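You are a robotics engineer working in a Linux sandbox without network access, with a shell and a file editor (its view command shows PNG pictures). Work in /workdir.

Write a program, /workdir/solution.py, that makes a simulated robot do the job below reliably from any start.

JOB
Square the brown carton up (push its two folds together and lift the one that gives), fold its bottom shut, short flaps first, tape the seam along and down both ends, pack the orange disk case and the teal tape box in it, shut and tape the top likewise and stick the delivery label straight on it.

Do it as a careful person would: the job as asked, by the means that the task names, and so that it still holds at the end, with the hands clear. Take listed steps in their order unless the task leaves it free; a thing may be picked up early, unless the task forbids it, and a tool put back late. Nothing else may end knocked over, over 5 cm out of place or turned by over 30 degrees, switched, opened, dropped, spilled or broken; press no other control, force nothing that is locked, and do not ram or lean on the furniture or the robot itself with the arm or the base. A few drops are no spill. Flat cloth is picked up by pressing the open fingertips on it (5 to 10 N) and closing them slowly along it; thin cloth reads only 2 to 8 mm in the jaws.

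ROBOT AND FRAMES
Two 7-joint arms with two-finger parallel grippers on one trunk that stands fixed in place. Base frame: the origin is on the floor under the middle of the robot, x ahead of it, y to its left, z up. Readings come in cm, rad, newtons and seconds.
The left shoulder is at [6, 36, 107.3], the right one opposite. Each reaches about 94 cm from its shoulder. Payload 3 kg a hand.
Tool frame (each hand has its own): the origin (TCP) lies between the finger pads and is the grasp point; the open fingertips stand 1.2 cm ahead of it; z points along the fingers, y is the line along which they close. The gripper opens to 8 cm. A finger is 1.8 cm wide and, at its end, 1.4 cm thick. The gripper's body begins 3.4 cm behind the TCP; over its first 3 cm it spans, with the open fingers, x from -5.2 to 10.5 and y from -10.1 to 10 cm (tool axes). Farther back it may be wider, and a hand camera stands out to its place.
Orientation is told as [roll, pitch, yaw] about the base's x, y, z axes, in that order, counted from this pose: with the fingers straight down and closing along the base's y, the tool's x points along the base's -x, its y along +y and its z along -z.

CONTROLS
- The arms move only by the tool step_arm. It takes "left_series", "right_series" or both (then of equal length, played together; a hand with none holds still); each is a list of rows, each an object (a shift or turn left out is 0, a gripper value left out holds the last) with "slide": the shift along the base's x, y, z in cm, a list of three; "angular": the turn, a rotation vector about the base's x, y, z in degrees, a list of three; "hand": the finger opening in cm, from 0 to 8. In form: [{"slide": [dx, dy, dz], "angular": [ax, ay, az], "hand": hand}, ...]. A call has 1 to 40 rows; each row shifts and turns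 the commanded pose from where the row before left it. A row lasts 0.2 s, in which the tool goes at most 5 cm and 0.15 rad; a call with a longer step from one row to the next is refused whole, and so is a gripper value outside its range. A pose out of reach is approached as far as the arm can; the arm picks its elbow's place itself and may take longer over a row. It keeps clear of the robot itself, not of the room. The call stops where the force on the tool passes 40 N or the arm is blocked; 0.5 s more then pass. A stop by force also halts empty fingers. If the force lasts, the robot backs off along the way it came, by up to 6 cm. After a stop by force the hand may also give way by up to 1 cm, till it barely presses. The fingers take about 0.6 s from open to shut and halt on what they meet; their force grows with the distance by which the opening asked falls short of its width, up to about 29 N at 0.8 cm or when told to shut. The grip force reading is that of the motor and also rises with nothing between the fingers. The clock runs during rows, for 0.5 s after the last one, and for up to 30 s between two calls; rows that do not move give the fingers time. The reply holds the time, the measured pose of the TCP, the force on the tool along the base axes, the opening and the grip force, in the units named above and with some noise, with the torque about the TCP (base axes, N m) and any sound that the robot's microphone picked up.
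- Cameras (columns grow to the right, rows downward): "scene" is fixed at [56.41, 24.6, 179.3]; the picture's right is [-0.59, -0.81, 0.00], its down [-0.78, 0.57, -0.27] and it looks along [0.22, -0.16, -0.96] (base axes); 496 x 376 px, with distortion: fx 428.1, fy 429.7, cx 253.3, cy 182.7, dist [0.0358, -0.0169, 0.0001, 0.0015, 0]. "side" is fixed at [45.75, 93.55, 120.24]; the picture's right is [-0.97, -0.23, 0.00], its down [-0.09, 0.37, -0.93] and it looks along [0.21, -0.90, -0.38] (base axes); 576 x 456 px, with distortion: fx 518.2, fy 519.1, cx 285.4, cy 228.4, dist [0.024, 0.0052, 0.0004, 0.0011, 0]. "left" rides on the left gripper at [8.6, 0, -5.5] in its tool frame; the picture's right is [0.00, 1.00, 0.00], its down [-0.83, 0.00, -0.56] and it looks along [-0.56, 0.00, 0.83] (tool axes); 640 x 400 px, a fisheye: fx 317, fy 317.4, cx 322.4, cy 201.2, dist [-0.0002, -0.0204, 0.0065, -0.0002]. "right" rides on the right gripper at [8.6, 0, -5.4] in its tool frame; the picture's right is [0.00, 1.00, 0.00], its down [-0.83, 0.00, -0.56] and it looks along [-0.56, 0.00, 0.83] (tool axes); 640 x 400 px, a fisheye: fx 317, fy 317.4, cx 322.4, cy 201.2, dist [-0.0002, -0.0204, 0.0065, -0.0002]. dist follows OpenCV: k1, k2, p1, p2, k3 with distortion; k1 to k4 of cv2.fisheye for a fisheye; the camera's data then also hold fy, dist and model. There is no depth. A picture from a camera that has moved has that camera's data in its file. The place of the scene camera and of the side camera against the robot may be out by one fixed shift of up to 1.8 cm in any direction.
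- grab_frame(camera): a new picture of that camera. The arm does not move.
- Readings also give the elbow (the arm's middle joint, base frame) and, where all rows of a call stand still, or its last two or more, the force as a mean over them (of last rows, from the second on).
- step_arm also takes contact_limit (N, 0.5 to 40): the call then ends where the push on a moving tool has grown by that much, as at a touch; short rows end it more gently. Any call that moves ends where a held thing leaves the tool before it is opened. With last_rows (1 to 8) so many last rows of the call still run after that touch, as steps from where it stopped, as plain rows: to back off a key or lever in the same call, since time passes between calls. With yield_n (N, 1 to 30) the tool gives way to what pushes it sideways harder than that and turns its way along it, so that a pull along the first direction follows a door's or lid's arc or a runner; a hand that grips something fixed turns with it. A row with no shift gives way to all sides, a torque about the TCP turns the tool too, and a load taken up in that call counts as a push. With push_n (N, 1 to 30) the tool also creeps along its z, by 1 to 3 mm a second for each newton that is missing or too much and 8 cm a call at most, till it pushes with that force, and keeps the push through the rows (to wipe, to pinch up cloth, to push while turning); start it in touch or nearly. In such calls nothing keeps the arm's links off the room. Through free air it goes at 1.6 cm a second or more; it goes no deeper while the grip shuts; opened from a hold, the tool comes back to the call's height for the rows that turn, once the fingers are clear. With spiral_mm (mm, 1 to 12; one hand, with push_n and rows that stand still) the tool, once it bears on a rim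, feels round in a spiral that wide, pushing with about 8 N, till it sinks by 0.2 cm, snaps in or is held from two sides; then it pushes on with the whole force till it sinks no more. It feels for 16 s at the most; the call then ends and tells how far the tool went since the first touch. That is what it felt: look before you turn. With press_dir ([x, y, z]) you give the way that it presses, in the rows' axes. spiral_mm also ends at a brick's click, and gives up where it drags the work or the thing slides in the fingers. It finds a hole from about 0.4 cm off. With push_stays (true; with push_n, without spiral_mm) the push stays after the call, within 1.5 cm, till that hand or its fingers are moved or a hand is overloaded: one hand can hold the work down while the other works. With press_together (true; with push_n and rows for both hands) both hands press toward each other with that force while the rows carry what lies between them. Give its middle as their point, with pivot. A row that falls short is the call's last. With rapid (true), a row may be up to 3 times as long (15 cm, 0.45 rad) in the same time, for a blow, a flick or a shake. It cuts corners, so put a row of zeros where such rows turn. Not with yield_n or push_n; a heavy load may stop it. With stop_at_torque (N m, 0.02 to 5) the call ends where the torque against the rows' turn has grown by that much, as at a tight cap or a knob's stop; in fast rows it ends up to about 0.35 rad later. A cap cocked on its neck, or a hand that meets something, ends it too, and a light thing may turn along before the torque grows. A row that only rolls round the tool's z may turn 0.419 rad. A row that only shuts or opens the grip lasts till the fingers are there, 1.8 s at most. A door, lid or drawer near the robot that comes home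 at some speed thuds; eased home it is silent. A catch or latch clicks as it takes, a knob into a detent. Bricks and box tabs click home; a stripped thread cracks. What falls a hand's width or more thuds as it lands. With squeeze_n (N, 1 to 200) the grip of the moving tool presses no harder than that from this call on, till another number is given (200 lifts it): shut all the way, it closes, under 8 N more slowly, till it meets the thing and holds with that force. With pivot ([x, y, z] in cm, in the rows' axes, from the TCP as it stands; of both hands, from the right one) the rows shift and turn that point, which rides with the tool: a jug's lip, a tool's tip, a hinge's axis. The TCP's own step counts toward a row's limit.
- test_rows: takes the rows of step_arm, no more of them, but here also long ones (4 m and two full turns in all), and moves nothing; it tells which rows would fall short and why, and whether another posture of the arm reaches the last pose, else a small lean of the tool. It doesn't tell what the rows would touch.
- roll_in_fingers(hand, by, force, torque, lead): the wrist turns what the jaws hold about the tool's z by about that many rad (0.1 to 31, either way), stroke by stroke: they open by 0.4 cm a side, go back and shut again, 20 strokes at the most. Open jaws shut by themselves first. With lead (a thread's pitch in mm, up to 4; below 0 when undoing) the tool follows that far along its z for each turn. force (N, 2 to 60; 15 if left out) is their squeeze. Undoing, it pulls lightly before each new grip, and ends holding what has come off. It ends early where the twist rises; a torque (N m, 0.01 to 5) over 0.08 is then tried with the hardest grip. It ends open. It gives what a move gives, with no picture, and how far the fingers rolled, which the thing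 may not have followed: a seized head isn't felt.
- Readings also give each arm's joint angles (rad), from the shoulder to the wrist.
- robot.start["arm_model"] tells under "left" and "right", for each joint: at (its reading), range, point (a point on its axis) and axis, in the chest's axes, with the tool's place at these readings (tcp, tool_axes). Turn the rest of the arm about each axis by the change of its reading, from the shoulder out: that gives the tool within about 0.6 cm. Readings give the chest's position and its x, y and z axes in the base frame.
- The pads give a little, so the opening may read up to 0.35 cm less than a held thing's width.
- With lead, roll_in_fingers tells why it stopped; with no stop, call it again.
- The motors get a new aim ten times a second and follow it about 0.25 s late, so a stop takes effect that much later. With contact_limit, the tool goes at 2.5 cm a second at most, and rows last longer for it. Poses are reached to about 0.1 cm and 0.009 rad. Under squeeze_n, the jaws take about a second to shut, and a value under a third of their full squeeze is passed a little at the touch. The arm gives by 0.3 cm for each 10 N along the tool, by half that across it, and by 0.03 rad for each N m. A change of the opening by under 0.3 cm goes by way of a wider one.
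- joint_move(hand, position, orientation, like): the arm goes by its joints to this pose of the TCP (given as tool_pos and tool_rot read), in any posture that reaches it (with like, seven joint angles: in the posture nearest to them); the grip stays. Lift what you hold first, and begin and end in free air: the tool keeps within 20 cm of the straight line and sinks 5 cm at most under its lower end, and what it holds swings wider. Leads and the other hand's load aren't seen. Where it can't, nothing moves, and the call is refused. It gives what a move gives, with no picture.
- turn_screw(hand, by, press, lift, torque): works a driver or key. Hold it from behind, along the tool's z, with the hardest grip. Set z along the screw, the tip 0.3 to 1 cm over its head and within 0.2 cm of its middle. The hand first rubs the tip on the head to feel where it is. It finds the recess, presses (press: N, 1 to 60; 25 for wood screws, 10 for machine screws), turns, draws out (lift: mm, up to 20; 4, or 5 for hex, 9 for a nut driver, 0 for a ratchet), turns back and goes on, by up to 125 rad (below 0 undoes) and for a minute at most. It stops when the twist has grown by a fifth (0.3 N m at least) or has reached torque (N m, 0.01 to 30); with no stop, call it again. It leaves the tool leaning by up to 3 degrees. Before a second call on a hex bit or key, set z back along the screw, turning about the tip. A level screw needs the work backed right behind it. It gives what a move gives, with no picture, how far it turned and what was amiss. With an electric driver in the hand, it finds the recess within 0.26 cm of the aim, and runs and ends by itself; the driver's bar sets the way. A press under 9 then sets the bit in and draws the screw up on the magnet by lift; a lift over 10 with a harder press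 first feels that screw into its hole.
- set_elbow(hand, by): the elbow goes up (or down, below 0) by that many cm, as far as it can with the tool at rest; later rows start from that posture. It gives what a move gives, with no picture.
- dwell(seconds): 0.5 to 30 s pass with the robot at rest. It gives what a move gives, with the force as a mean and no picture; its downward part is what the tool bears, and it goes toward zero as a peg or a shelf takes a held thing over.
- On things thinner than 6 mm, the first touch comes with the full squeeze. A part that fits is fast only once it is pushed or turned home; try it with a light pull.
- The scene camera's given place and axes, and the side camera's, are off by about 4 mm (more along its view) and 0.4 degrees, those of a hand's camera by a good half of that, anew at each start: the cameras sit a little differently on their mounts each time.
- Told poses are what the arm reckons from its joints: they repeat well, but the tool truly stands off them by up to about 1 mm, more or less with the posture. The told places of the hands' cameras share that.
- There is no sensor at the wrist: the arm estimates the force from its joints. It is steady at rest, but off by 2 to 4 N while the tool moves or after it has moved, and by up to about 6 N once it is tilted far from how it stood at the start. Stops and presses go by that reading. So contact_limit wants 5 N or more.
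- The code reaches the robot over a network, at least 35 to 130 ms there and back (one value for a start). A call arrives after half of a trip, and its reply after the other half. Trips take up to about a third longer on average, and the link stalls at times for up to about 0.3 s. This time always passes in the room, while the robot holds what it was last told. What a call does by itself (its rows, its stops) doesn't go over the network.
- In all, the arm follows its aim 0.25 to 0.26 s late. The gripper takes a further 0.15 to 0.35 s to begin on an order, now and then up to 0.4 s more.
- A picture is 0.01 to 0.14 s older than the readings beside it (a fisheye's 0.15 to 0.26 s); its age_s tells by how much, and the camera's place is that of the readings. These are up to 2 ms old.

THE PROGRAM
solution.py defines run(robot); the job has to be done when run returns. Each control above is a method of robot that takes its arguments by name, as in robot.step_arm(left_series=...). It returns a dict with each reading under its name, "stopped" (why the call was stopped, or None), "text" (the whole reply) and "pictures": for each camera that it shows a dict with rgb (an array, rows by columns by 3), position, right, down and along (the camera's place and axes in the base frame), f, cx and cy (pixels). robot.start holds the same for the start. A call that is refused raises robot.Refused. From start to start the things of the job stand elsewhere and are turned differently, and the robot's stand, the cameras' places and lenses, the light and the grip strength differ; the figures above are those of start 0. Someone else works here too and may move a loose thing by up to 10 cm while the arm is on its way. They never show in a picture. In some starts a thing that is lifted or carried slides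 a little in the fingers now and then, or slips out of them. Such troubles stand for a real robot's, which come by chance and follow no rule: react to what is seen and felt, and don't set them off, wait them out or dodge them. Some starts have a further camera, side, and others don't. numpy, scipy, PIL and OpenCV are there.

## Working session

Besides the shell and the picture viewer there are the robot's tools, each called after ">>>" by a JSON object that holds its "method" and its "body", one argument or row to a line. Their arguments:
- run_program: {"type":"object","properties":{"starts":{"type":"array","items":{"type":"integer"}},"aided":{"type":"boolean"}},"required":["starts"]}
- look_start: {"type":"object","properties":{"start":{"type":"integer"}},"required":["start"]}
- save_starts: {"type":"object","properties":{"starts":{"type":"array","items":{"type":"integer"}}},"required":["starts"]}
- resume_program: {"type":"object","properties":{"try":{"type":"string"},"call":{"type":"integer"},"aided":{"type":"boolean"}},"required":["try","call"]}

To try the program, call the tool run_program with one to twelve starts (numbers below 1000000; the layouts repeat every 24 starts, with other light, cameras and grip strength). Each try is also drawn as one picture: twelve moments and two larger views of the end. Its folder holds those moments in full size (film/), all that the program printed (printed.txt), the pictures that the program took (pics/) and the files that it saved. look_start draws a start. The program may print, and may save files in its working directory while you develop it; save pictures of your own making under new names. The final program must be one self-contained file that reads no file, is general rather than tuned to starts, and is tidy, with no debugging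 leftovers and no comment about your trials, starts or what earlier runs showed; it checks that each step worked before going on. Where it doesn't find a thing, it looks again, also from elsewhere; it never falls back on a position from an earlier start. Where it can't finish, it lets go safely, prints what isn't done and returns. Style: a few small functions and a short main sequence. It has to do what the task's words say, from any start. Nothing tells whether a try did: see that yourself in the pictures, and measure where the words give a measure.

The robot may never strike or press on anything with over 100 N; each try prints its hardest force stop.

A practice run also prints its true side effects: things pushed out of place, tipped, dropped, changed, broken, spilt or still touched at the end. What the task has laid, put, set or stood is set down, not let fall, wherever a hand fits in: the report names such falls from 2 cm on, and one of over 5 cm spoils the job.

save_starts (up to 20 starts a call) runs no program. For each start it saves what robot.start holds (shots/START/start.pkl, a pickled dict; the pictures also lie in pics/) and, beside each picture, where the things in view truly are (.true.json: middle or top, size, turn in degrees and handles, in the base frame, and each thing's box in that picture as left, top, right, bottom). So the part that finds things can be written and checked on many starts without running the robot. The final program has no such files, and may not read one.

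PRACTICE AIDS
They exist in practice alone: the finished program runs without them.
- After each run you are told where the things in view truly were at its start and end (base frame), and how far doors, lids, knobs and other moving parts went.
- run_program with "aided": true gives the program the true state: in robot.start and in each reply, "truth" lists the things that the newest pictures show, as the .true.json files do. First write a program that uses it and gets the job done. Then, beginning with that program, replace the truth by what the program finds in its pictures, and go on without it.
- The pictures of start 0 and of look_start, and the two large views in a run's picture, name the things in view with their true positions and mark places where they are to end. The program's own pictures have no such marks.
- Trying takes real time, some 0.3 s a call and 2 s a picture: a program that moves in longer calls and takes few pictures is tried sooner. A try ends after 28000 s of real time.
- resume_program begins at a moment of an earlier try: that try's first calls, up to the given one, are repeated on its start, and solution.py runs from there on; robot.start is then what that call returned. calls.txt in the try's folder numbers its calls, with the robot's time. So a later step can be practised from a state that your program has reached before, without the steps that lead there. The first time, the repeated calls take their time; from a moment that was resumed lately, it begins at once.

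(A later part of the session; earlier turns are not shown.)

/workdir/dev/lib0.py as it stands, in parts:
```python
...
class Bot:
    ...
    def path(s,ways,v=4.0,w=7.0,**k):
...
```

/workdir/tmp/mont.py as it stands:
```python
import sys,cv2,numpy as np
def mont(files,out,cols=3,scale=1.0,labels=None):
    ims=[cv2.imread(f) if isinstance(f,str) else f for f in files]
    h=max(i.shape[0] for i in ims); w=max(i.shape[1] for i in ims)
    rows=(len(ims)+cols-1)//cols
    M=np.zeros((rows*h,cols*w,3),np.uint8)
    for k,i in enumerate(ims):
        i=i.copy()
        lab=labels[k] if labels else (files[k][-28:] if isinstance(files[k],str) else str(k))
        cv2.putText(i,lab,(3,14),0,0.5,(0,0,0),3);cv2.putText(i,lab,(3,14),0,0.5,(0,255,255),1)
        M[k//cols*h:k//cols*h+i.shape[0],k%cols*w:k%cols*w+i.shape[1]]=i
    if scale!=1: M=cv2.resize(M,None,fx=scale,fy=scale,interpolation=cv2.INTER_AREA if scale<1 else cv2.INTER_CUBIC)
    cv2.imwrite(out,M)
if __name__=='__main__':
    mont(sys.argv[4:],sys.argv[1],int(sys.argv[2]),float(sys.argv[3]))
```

>>> {"method": "run_program", "body": {
  "starts": [14,1],
  "aided": true
}}

```text
start 14: the program ran to its end; ended at 66 s after 33 calls; force stops 1, the hardest at 40 N; side effects: none; picture: runs/010_start14/film.png
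truly, at the start (base frame, cm): brown carton middle [70.3, -3.3, 75.2], turned -100.0 degrees; orange disk case middle [57.4, 18.0, 76.7], turned -9.0 degrees; brown carton inside top [66.2, -2.5, 82.8], turned -100.0 degrees; teal tape box middle [70.2, 26.7, 76.2], turned 119.0 degrees; delivery label middle [89.5, 17.5, 82.5], turned -90.0 degrees; brown carton back bottom flap middle [59.2, -16.5, 76.1], turned to 0.0 degrees (shut 90.0, open 0.0); brown carton right bottom flap middle [59.0, -19.5, 75.4], turned to -0.0 degrees (shut 90.0, open 0.0); brown carton back wall middle [67.7, -18.0, 76.1], turned to 178.0 degrees (shut 90.0, open 0.0); brown carton right wall middle [67.1, -21.0, 75.4], turned to 2.0 degrees (shut 90.0, open 0.0); brown carton front bottom flap middle [61.8, -1.8, 75.2], turned to 0.0 degrees (shut 90.0, open 0.0); brown carton left bottom flap middle [62.7, 1.1, 75.8], turned to 0.0 degrees (shut 90.0, open 0.0); label feeder middle [92.1, 17.5, 78.7], turned -90.0 degrees; brown carton left wall middle [70.9, -0.3, 75.8], turned to 2.0 degrees (shut 90.0, open 0.0); brown carton back top flap middle [76.2, -19.6, 76.1], turned to 0.0 degrees (shut 90.0, open 0.0); brown carton right top flap middle [75.2, -22.5, 75.4], turned to -0.0 degrees (shut 90.0, open 0.0); brown carton left top flap middle [79.0, -1.8, 75.8], turned to 0.0 degrees (shut 90.0, open 0.0)
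truly, at the end (base frame, cm): brown carton middle [65.5, 12.9, 75.2], turned -89.0 degrees; orange disk case middle [60.0, 40.0, 76.7], turned 0.0 degrees; brown carton inside top [61.2, 12.9, 82.8], turned -89.0 degrees; teal tape box middle [72.0, 42.0, 76.2], turned 180.0 degrees; delivery label middle [89.5, 17.5, 82.5], turned -90.0 degrees; brown carton left wall middle [65.4, 16.5, 78.2], turned to 20.4 degrees (shut 90.0, open 0.0); brown carton left top flap middle [73.7, 16.6, 78.2], turned to -0.8 degrees (shut 90.0, open 0.0); brown carton back wall middle [65.6, -1.1, 80.8], turned to 159.6 degrees (shut 90.0, open 0.0); brown carton back top flap middle [74.3, -1.0, 80.8], turned to -0.0 degrees (shut 90.0, open 0.0); brown carton left bottom flap middle [57.2, 16.4, 78.1], turned to 0.6 degrees (shut 90.0, open 0.0); brown carton front top flap middle [74.1, 13.0, 75.2], turned to 1.0 degrees (shut 90.0, open 0.0); brown carton back bottom flap middle [57.0, -1.2, 80.7], turned to 0.8 degrees (shut 90.0, open 0.0); red tape gun middle [75.4, -38.6, 77.9], turned 2.0 degrees; brown carton front bottom flap middle [56.8, 12.8, 75.2], turned to 0.1 degrees (shut 90.0, open 0.0); brown carton right wall middle [65.7, -4.7, 77.8], turned to 20.4 degrees (shut 90.0, open 0.0); brown carton right top flap middle [73.9, -4.5, 77.8], turned to 0.5 degrees (shut 90.0, open 0.0)
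truly, parts that move: brown carton back bottom flap turns from 90 (shut) to 0 (open) degrees: 0 at the start, 0 to 1.7 on the way, 0.8 at the end; brown carton right bottom flap turns from 90 (shut) to 0 (open) degrees: -0 at the start, -0.1 to 0.6 on the way, -0.1 at the end; brown carton back wall turns from 90 (shut) to 0 (open) degrees: 178 at the start, 85.9 to 178 on the way, 159.6 at the end; brown carton right wall turns from 90 (shut) to 0 (open) degrees: 2 at the start, 2 to 34.6 on the way, 20.4 at the end; brown carton front bottom flap turns from 90 (shut) to 0 (open) degrees: 0 at the start, 0 to 0.2 on the way, 0.1 at the end; brown carton left bottom flap turns from 90 (shut) to 0 (open) degrees: 0 at the start, 0 to 1.6 on the way, 0.6 at the end; brown carton left wall turns from 90 (shut) to 0 (open) degrees: 2 at the start, 2 to 94.2 on the way, 20.4 at the end; brown carton back top flap turns from 90 (shut) to 0 (open) degrees: 0 at the start, 0 to 0 on the way, -0 at the end
grip t 7.5 | l p[57.47 17.95 77.88] F[-1.5 -0.4 0.1] o5.49 | r p[55.01 -30.02 104.97] F[0.2 0.5 -2.5] o8.01
grip t 17.9 | l p[70.2 26.68 76.89] F[-0.2 -1.1 -0.1] o5.49 | r p[55.01 -30.03 104.98] F[0.0 1.6 -1.0] o8.01
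flat [ 68.99149001 -10.66240671  75.        ] -100.21858910064695
touch t 28.0 | l p[71.97 41.97 90.91] F[-1.0 -1.5 0.2] o8.01 | r p[68.98 -10.67 77.54] F[-1.1 1.1 1.2] o8.01
dragged t 31.0 | l p[71.95 41.97 90.92] F[-1.7 -1.2 0.5] o8.01 | r p[66.14 2.49 77.51] F[1.2 -2.3 5.5] o8.01
dragged mid 66.46 1.80 75.62 | u -0.02 -1.00 -0.00 | w 1.00 -0.02 -0.00 | th 2.0 
flat [66.45500025  1.80000032 75.        ] -91.4056934841361
pressed t 38.7 | l p[66.42 20.79 76.38] F[-2.1 12.3 4.6] o5.11 | r p[66.44 -17.32 76.58] F[1.1 -12.7 0.4] o5.0
16 t 41.8 | l p[66.34 20.33 82.04] F[-2.2 12.4 2.0] o5.08 | r p[66.48 -17.38 76.43] F[-1.5 -11.4 6.9] o5.0
q16 mid 66.49 1.44 78.46 | u -0.01 -0.99 -0.16 | w 1.00 -0.01 -0.00 | th 2.0 
  stopped: stopped in row 17 (left hand): the force on the tool passed its limit at 40 N (the readings are from after the stop); the commanded pose is now the me
99 t 46.3 | l p[67.4 -0.91 97.41] F[-1.8 0.6 4.8] o5.25 | r p[66.29 -20.35 76.52] F[-0.1 -2.3 2.5] o5.0
q99 mid 67.29 -8.97 85.85 | u 0.01 0.07 -1.00 | w 0.99 -0.12 0.00 | th 94.0 Kb=2 lb=2
qfree mid 67.47 1.25 79.65 | u -0.03 -1.00 0.00 | w 1.00 -0.03 0.00 | th 34.6 rb=1 Kb=1 lb=2
  short right [-0.18  1.33  0.22] 0.05 
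hug t 56.1 | l p[68.1 11.27 88.23] F[-2.9 18.6 10.2] o6.05 | r p[68.08 -8.96 88.05] F[0.9 -24.5 -0.8] o5.98
hug mid 67.69 5.15 78.75 | u -0.03 -1.00 0.00 | w 1.00 -0.03 0.00 | th 26.6 Kb=1 lb=1
  short right [ 0.17 -1.33 -0.2 ] 0.05 
turned t 60.2 | l p[68.48 0.91 87.72] F[-1.7 -0.9 0.1] o6.05 | r p[68.25 -15.56 88.17] F[-0.6 -0.2 -2.1] o5.98
down t 61.9 | l p[68.42 0.93 86.82] F[-0.7 -1.6 0.7] o6.05 | r p[68.39 -16.87 87.05] F[-0.2 -0.8 -0.4] o5.98
down mid 65.54 5.91 77.99 | u 0.01 -1.00 -0.00 | w 1.00 0.01 -0.00 | th 20.4 ft=1 Kb=1 lb=1 lt=-1
stood mid 65.55 5.91 77.99 | u 0.01 -1.00 -0.00 | w 1.00 0.01 -0.00 | th 20.4 ft=1 Kb=1 lb=1 lt=-1

start 1: the program ran to its end; ended at 39 s after 32 calls; force stops 0; side effects: delivery gun is still touched; picture: runs/010_start1/film.png
truly, at the start (base frame, cm): brown carton middle [70.5, 6.5, 75.2], turned -90.0 degrees; orange disk case middle [57.6, 32.0, 76.7], turned -157.0 degrees; brown carton inside top [66.3, 6.5, 82.8], turned -90.0 degrees; teal tape box middle [69.7, 31.3, 76.2], turned 49.0 degrees; delivery label middle [89.5, 27.5, 82.5], turned -90.0 degrees; brown carton back bottom flap middle [61.9, -8.5, 76.1], turned to 0.0 degrees (shut 90.0, open 0.0); brown carton right bottom flap middle [62.3, -11.5, 75.4], turned to -0.0 degrees (shut 90.0, open 0.0); brown carton back wall middle [70.5, -8.5, 76.1], turned to 178.0 degrees (shut 90.0, open 0.0); red tape gun middle [75.4, -28.6, 77.9], turned 2.0 degrees; brown carton back top flap middle [79.1, -8.5, 76.1], turned to 0.0 degrees (shut 90.0, open 0.0); brown carton front bottom flap middle [61.9, 6.5, 75.2], turned to 0.0 degrees (shut 90.0, open 0.0); brown carton left bottom flap middle [62.3, 9.5, 75.8], turned to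 0.0 degrees (shut 90.0, open 0.0); brown carton left wall middle [70.5, 9.5, 75.8], turned to 2.0 degrees (shut 90.0, open 0.0); brown carton front top flap middle [79.1, 6.5, 75.2], turned to 0.0 degrees (shut 90.0, open 0.0); brown carton left top flap middle [78.7, 9.5, 75.8], turned to 0.0 degrees (shut 90.0, open 0.0)
truly, at the end (base frame, cm): brown carton middle [70.5, 6.5, 75.3], turned -90.0 degrees; orange disk case middle [57.6, 32.0, 76.7], turned -157.0 degrees; brown carton inside top [66.3, 6.4, 83.0], turned -90.0 degrees; teal tape box middle [69.8, 31.0, 76.2], turned 49.0 degrees; delivery label middle [89.5, 27.5, 82.5], turned -90.0 degrees; red tape gun middle [76.3, -5.9, 83.9], turned 179.0 degrees; brown carton left wall middle [70.5, 9.5, 76.0], turned to 2.0 degrees (shut 90.0, open 0.0); brown carton left top flap middle [78.7, 9.5, 76.0], turned to 0.0 degrees (shut 90.0, open 0.0); brown carton back top flap middle [79.1, -8.5, 76.0], turned to 0.4 degrees (shut 90.0, open 0.0); brown carton left bottom flap middle [62.2, 9.5, 76.0], turned to 0.0 degrees (shut 90.0, open 0.0); brown carton front top flap middle [79.1, 6.5, 75.3], turned to 0.0 degrees (shut 90.0, open 0.0); brown carton front bottom flap middle [61.9, 6.5, 75.3], turned to 0.0 degrees (shut 90.0, open 0.0); brown carton back wall middle [70.5, -8.5, 76.0], turned to 178.0 degrees (shut 90.0, open 0.0); brown carton back bottom flap middle [61.9, -8.5, 76.0], turned to 0.0 degrees (shut 90.0, open 0.0); brown carton right bottom flap middle [62.2, -11.5, 75.3], turned to 0.1 degrees (shut 90.0, open 0.0); label feeder middle [92.1, 27.5, 78.7], turned -90.0 degrees
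truly, parts that move: brown carton back bottom flap turns from 90 (shut) to 0 (open) degrees: 0 at the start, 0 to 0 on the way, 0 at the end; brown carton right bottom flap turns from 90 (shut) to 0 (open) degrees: -0 at the start, -0 to 0.1 on the way, 0.1 at the end; brown carton back wall turns from 90 (shut) to 0 (open) degrees: 178 at the start, 178 to 178 on the way, 178 at the end; brown carton back top flap turns from 90 (shut) to 0 (open) degrees: 0 at the start, 0 to 0.5 on the way, 0.4 at the end; brown carton front bottom flap turns from 90 (shut) to 0 (open) degrees: 0 at the start, 0 to 0 on the way, 0 at the end; brown carton left bottom flap turns from 90 (shut) to 0 (open) degrees: 0 at the start, 0 to 0 on the way, 0 at the end; brown carton left wall turns from 90 (shut) to 0 (open) degrees: 2 at the start, 2 to 2 on the way, 2 at the end; brown carton front top flap turns from 90 (shut) to 0 (open) degrees: 0 at the start, 0 to 0 on the way, 0 at the end
 -6.21 96.23] F[-0.5 3.6 -0.1] o2.19
z 75.9287697034279
press t 21.6 | l p[71.41 11.26 83.86] F[-0.6 -1.9 5.3] o8.0 | r p[76.77 -6.17 96.21] F[0.7 3.5 3.8] o2.19
78 t 22.6 | l p[71.4 11.27 83.86] F[-1.0 -1.5 4.6] o8.0 | r p[74.76 -6.15 96.21] F[1.3 4.3 2.6] o2.19
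75 t 23.8 | l p[71.4 11.27 83.86] F[-1.6 -1.2 3.9] o8.0 | r p[71.76 -6.21 96.23] F[-0.5 3.5 3.5] o2.19
71 t 25.3 | l p[71.4 11.27 83.85] F[-2.6 -0.6 4.6] o8.0 | r p[67.8 -6.19 96.24] F[0.7 5.3 4.4] o2.19
67 t 26.7 | l p[71.4 11.27 83.85] F[-2.8 -1.1 5.2] o8.0 | r p[63.81 -6.19 96.24] F[-0.6 4.3 5.1] o2.19
g2 {'red tape gun': {'centre': [67.1, -5.9, 92.4], 'size': [30.7, 12.5, 5.8], 'yaw': 2.0, 'tilt': 91}} Tq [0.43, 0.0, -0.08]
g2 t 26.7 | l p[71.4 11.27 83.85] F[-2.8 -1.1 5.2] o8.0 | r p[63.81 -6.19 96.24] F[-0.6 4.3 5.1] o2.19
0 t 29.4 | l p[71.4 11.27 83.87] F[-2.5 -0.6 4.6] o8.0 | r p[70.47 -6.18 96.24] F[-1.3 3.9 5.1] o2.19
-20 t 31.4 | l p[71.4 11.26 83.87] F[-1.8 -0.5 3.9] o8.0 | r p[76.76 -6.18 93.82] F[-1.8 3.5 3.5] o2.19
-35 t 33.2 | l p[71.41 11.27 83.86] F[-2.2 -0.9 4.5] o8.0 | r p[80.73 -6.2 90.67] F[-1.7 2.8 2.2] o2.19
g3 {'red tape gun': {'centre': [79.3, -5.9, 85.9], 'size': [30.7, 12.5, 5.8], 'yaw': 179.0, 'tilt': 90}} Tq [0.1, 1.05, 0.0]
g3 t 33.2 | l p[71.41 11.27 83.86] F[-2.2 -0.9 4.5] o8.0 | r p[80.73 -6.2 90.67] F[-1.7 2.8 2.2] o2.19
g41 {'red tape gun': {'centre': [79.3, -5.9, 85.5], 'size': [30.7, 12.5, 5.8], 'yaw': 180.0, 'tilt': 90}} Tq [0.25, 0.16, 0.02]
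g41 t 34.9 | l p[71.42 11.27 83.86] F[-1.8 -1.0 4.4] o8.0 | r p[81.08 -6.19 90.17] F[-0.3 4.3 -3.9] o2.19
g42 {'red tape gun': {'centre': [79.0, -5.9, 85.0], 'size': [30.7, 12.5, 5.8], 'yaw': 180.0, 'tilt': 90}} Tq [0.26, 0.02, -0.07]
g42 t 35.9 | l p[71.41 11.26 83.86] F[-1.9 -1.7 5.1] o8.0 | r p[81.23 -6.15 89.57] F[-2.0 4.4 -4.6] o2.19
g44 {'red tape gun': {'centre': [77.5, -5.9, 84.6], 'size': [30.7, 12.5, 5.8], 'yaw': 179.0, 'tilt': 90}} Tq [0.22, 0.22, 0.08]
g44 t 37.1 | l p[71.41 11.27 83.86] F[-1.3 -2.1 5.1] o8.0 | r p[80.28 -6.2 88.82] F[0.3 4.8 -1.0] o2.19
g46 {'red tape gun': {'centre': [76.3, -5.9, 83.9], 'size': [30.7, 12.5, 5.8], 'yaw': 179.0, 'tilt': 91}} Tq [0.49, 0.31, -0.09]
g46 t 38.3 | l p[71.4 11.27 83.87] F[-0.7 -1.7 4.5] o8.0 | r p[79.81 -6.25 87.47] F[1.6 3.8 7.0] o2.19
g5 {'red tape gun': {'centre': [76.3, -5.9, 83.9], 'size': [30.7, 12.5, 5.8], 'yaw': 179.0, 'tilt': 91}} Tq [0.49, 0.31, -0.09]
g5 t 38.3 | l p[71.4 11.27 83.87] F[-0.7 -1.7 4.5] o8.0 | r p[79.81 -6.25 87.47] F[1.6 3.8 7.0] o2.19
```

```bash
cd /workdir; head -12 runs/010_start1/printed.txt; cd runs/010_start1; python3 ../../tmp/mont.py ../../tmp/a.png 3 0.85 g1_left.png g2_left.png g2_right.png g3_left.png g41_left.png g42_left.png g44_left.png g46_left.png g2_side.png; cd ../010_start14; python3 ../../tmp/mont.py ../../tmp/b.png 3 0.85 q16_side.png q99_side.png qfree_side.png
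```

```text
grip t 4.1 | l p[59.99 34.99 104.92] F[0.9 -0.8 -0.1] o8.0 | r p[70.72 -30.58 78.09] F[1.5 -0.6 0.1] o2.19
g0 {'red tape gun': {'centre': [75.3, -28.6, 85.8], 'size': [30.7, 12.5, 5.8], 'yaw': 2.0, 'tilt': 0}} Tq [-0.11, 0.4, -0.09]
g0 t 5.9 | l p[60.02 34.98 104.91] F[0.0 -0.3 -0.8] o8.0 | r p[70.7 -30.6 86.02] F[0.6 0.3 -5.1] o2.19
  stopped: stopped in row 19 (left hand): the arm was blocked (hand on something outside); the commanded pose is now the measured one
g1 {'red tape gun': {'centre': [80.1, -6.0, 100.3], 'size': [30.7, 12.5, 5.8], 'yaw': 1.0, 'tilt': 90}} Tq [0.28, 0.57, 0.25]
g1 t 17.2 | l p[71.43 11.29 83.85] F[-0.4 -1.4 5.2] o8.0 | r p[76.88 -6.23 104.19] F[0.7 3.9 -3.5] o2.19
touch t 20.8 | l p[71.4 11.26 83.83] F[-1.1 -1.9 4.7] o8.0 | r p[76.93 -6.21 96.23] F[-0.5 3.6 -0.1] o2.19
z 75.9287697034279
press t 21.6 | l p[71.41 11.26 83.86] F[-0.6 -1.9 5.3] o8.0 | r p[76.77 -6.17 96.21] F[0.7 3.5 3.8] o2.19
78 t 22.6 | l p[71.4 11.27 83.86] F[-1.0 -1.5 4.6] o8.0 | r p[74.76 -6.15 96.21] F[1.3 4.3 2.6] o2.19
75 t 23.8 | l p[71.4 11.27 83.86] F[-1.6 -1.2 3.9] o8.0 | r p[71.76 -6.21 96.23] F[-0.5 3.5 3.5] o2.19
71 t 25.3 | l p[71.4 11.27 83.85] F[-2.6 -0.6 4.6] o8.0 | r p[67.8 -6.19 96.24] F[0.7 5.3 4.4] o2.19
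```

View /workdir/tmp/a.png

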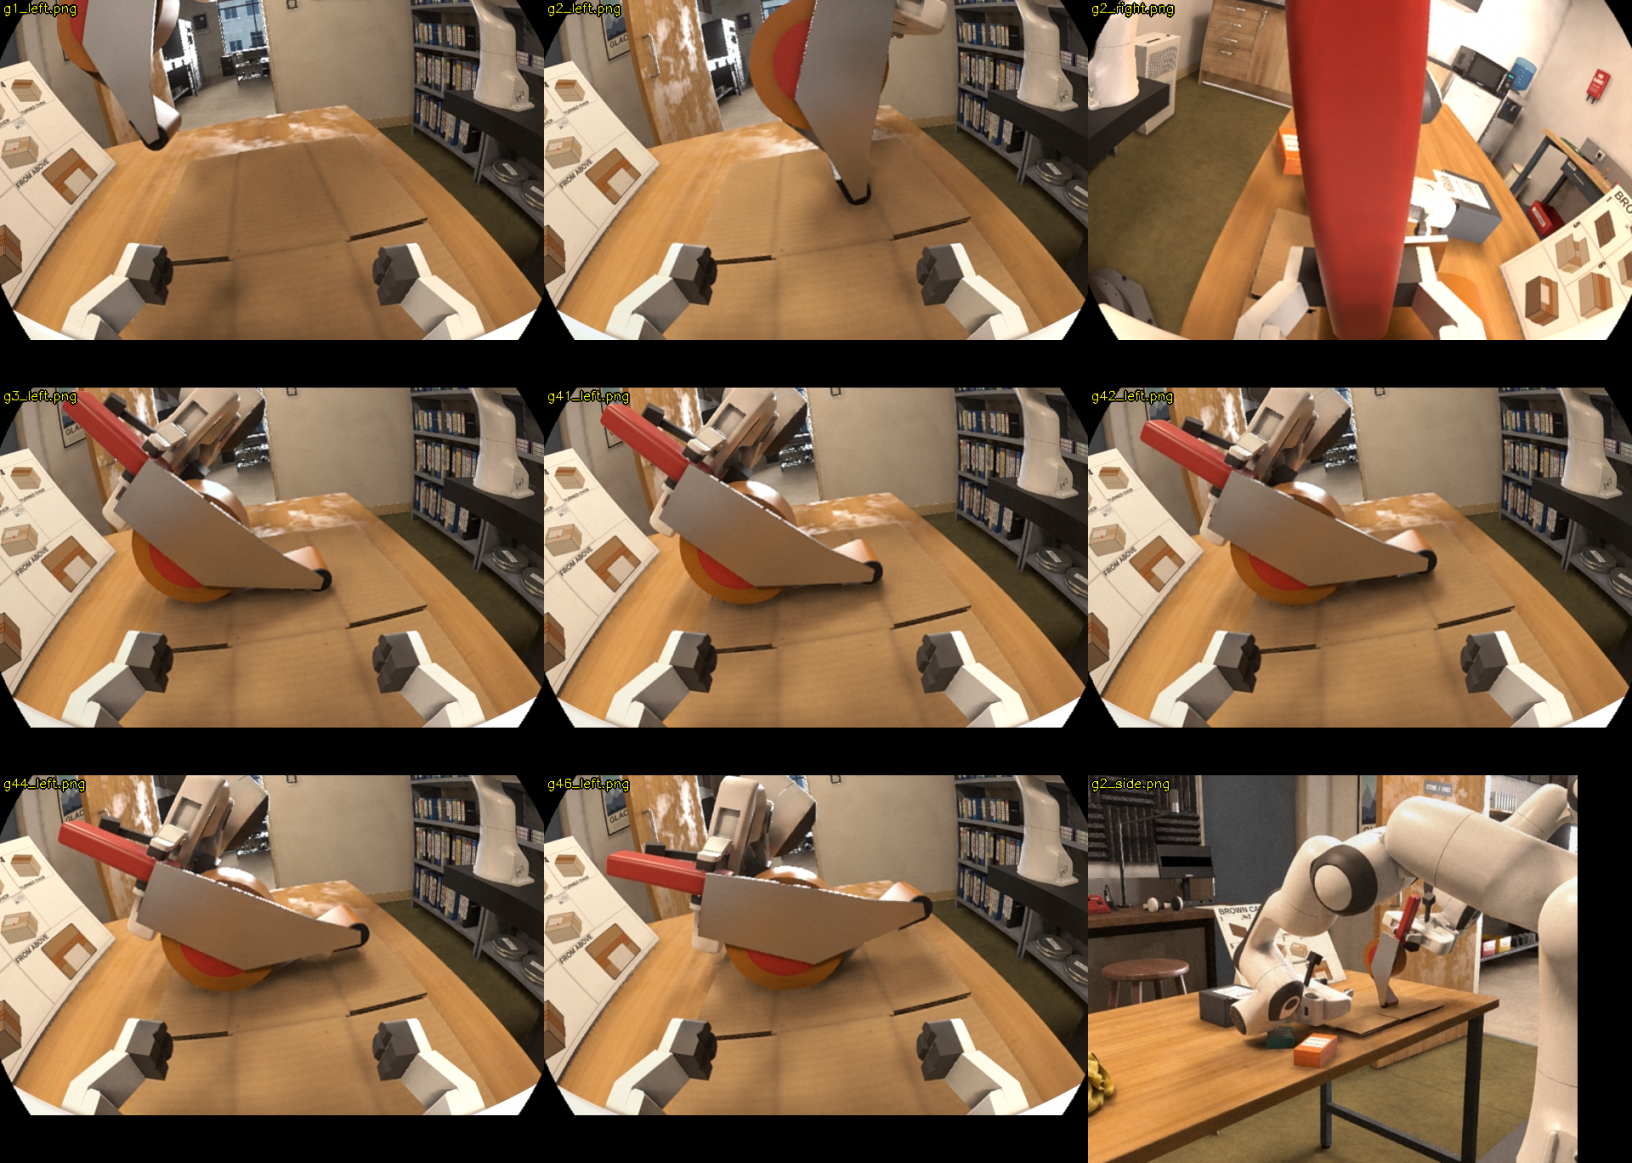

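View /workdir/tmp/b.png

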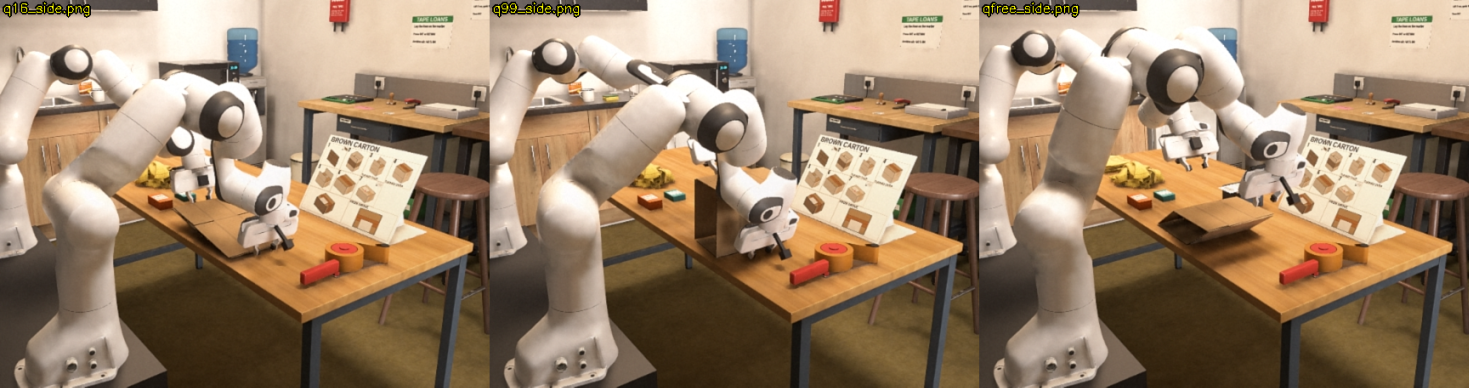

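```bash
cd /workdir; ls runs/003_start1 runs/004_start1 | grep png; python3 - <<'EOF'
import cv2,sys
sys.path.insert(0,'tmp'); from mont import mont
d='runs/010_start1/'
def cr(f,x,y,w=130,h=110): return cv2.resize(cv2.imread(d+f)[y:y+h,x:x+w],None,fx=4,fy=4,interpolation=cv2.INTER_CUBIC)
mont([cr('g1_left.png',110,80),cr('g2_left.png',290,150),cr('g3_left.png',280,150),cr('g42_left.png',300,140),cr('g44_left.png',330,120),cr('g46_left.png',350,100)],'tmp/a.png',3)
EOF
```

```text
card0_right.png
card1_right.png
card2_right.png
end_scene.png
end_side.png
film.png
gun0_right.png
gun1_right.png
gun2_right.png
lab0_left.png
lab1_left.png
film.png
gun0_right.png
gun1_right.png
gun2_right.png
h0_right.png
h1_right.png
h2_right.png
h3_left.png
```

View /workdir/tmp/a.png

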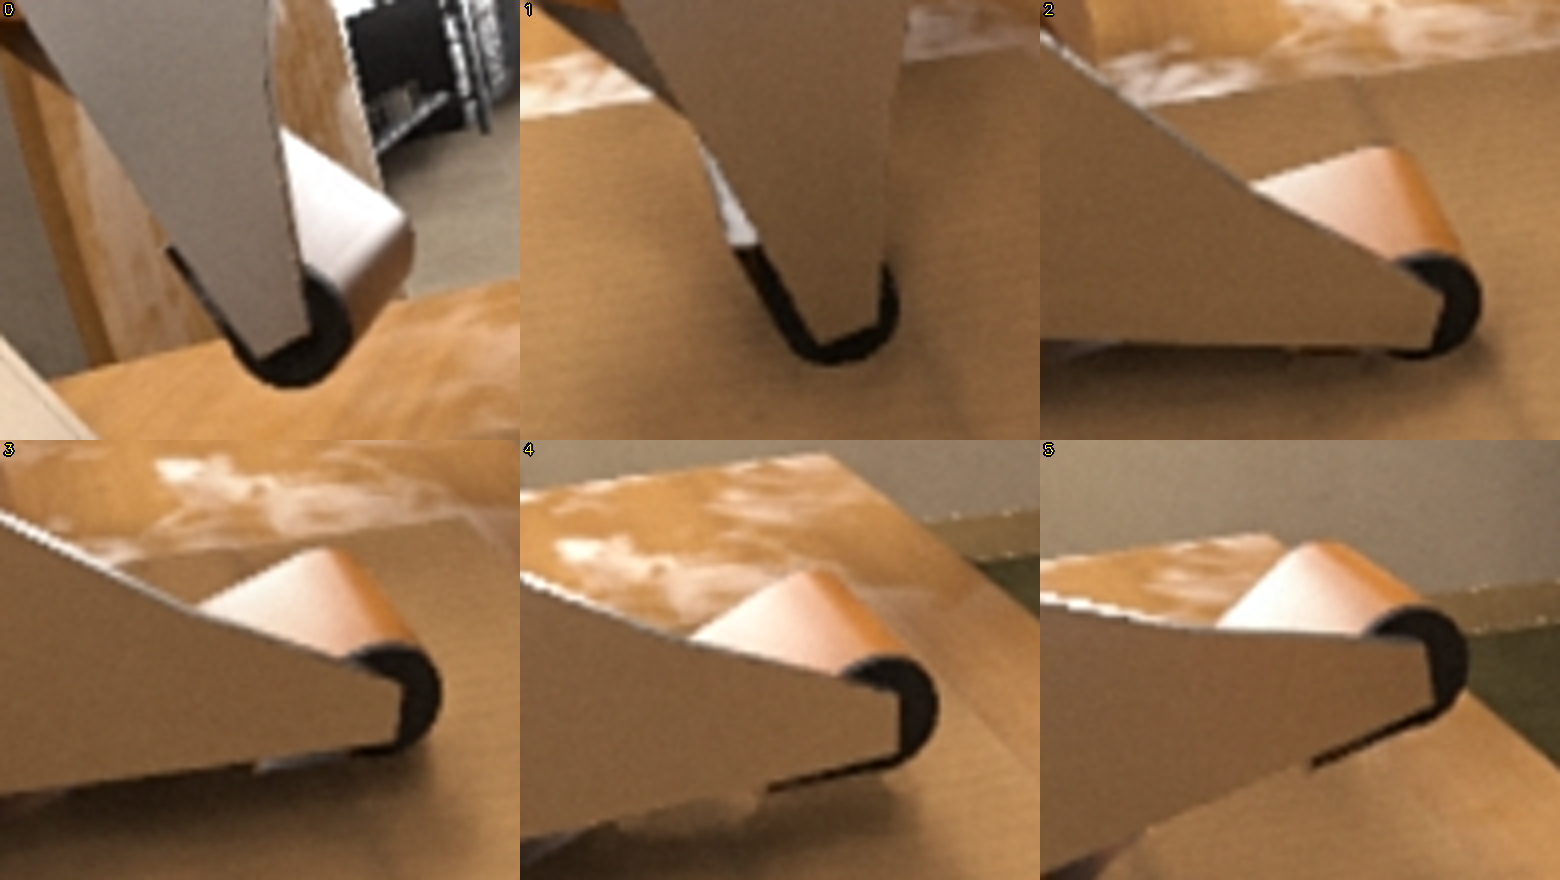

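```bash
cd /workdir; ls runs/010_start1/film; python3 - <<'EOF'
import cv2,sys,numpy as np
sys.path.insert(0,'tmp'); from mont import mont
d='runs/010_start1/'
def cr(f):
    im=cv2.imread(d+f)[140:340,170:530].astype(float); m=np.median(im.reshape(-1,3),0)
    im=np.clip((im-m)*2.5+128,0,255).astype(np.uint8)
    return cv2.resize(im,None,fx=2.1,fy=2.1,interpolation=cv2.INTER_CUBIC)
mont([cr(f+'_left.png') for f in ('g1','g2','g3','g42','g44','g46')],'tmp/a.png',2)
EOF
```

```text
00_0s.png
01_6s.png
02_6s.png
03_13s.png
04_19s.png
05_19s.png
06_24s.png
07_24s.png
08_29s.png
09_35s.png
10_35s.png
11_39s.png
```

View /workdir/tmp/a.png

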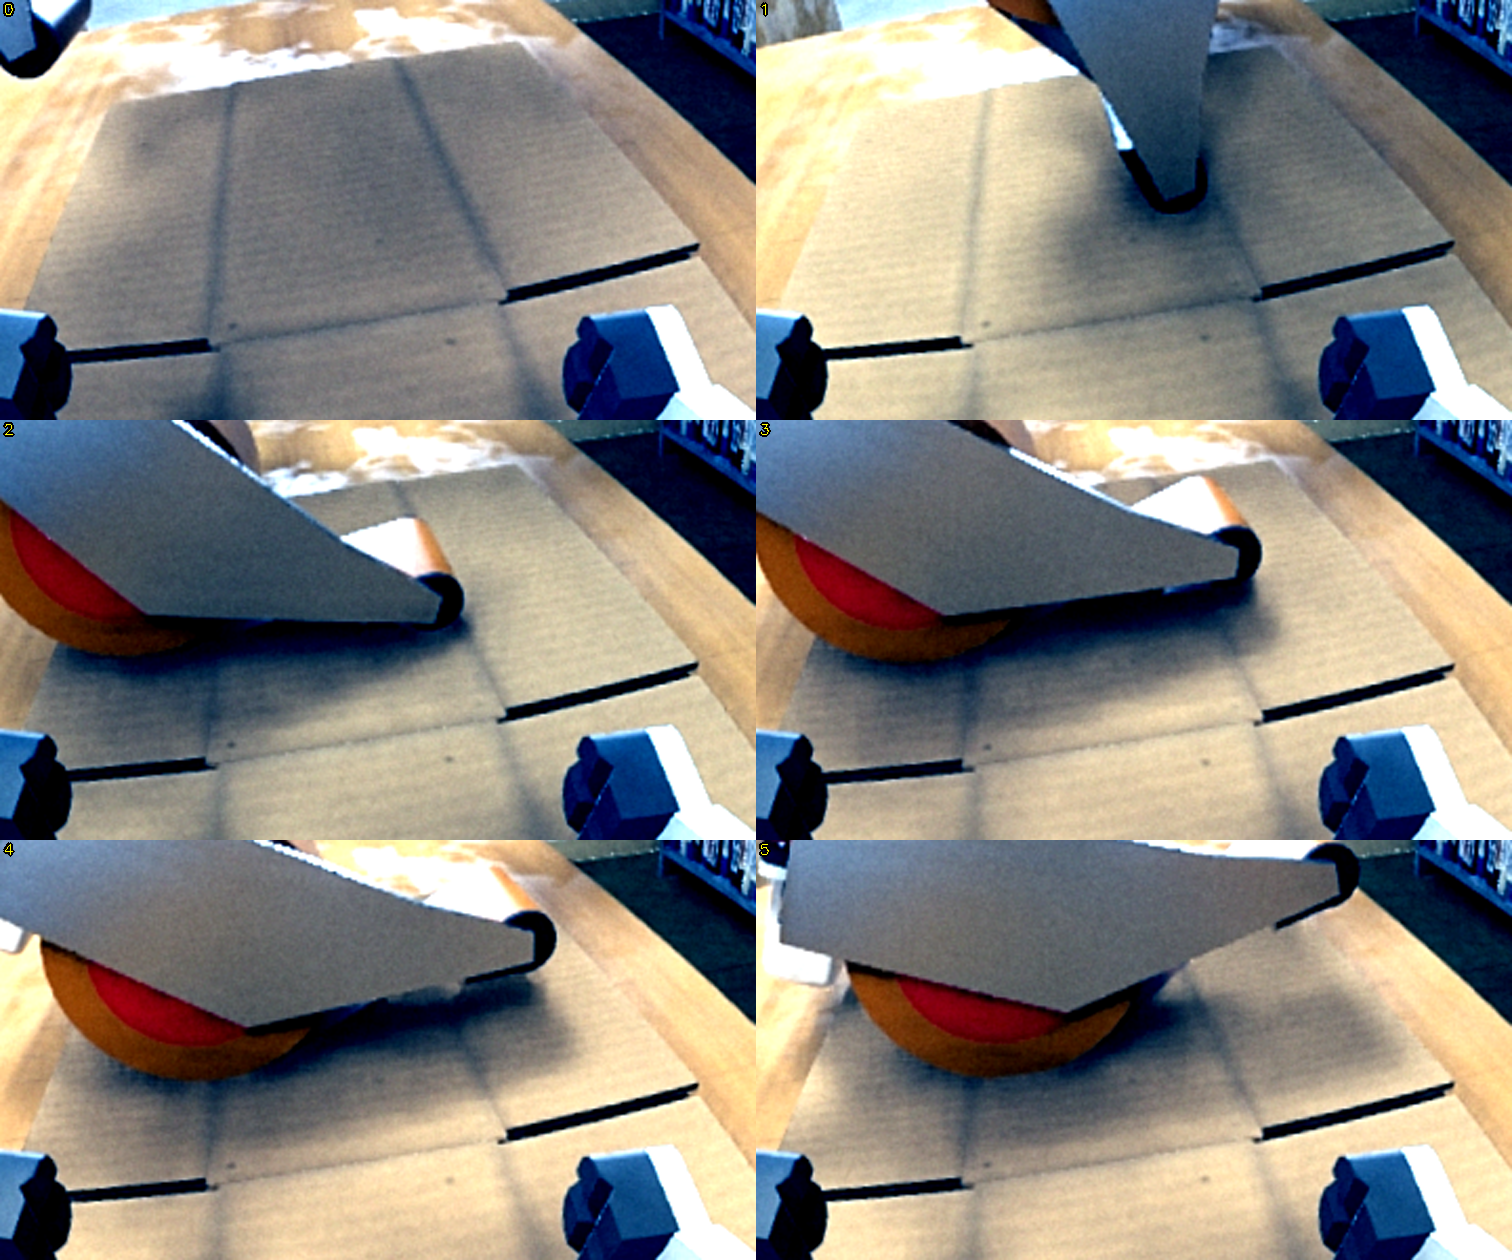

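```bash
cd /workdir; python3 tmp/mont.py tmp/a.png 2 1.2 runs/003_start1/gun{0,1,2}_right.png runs/004_start1/gun{0,1,2}_right.png; python3 tmp/mont.py tmp/b.png 2 1.3 runs/003_start1/card{0,1,2}_right.png runs/003_start1/lab0_left.png
```

```text
(no output)
```

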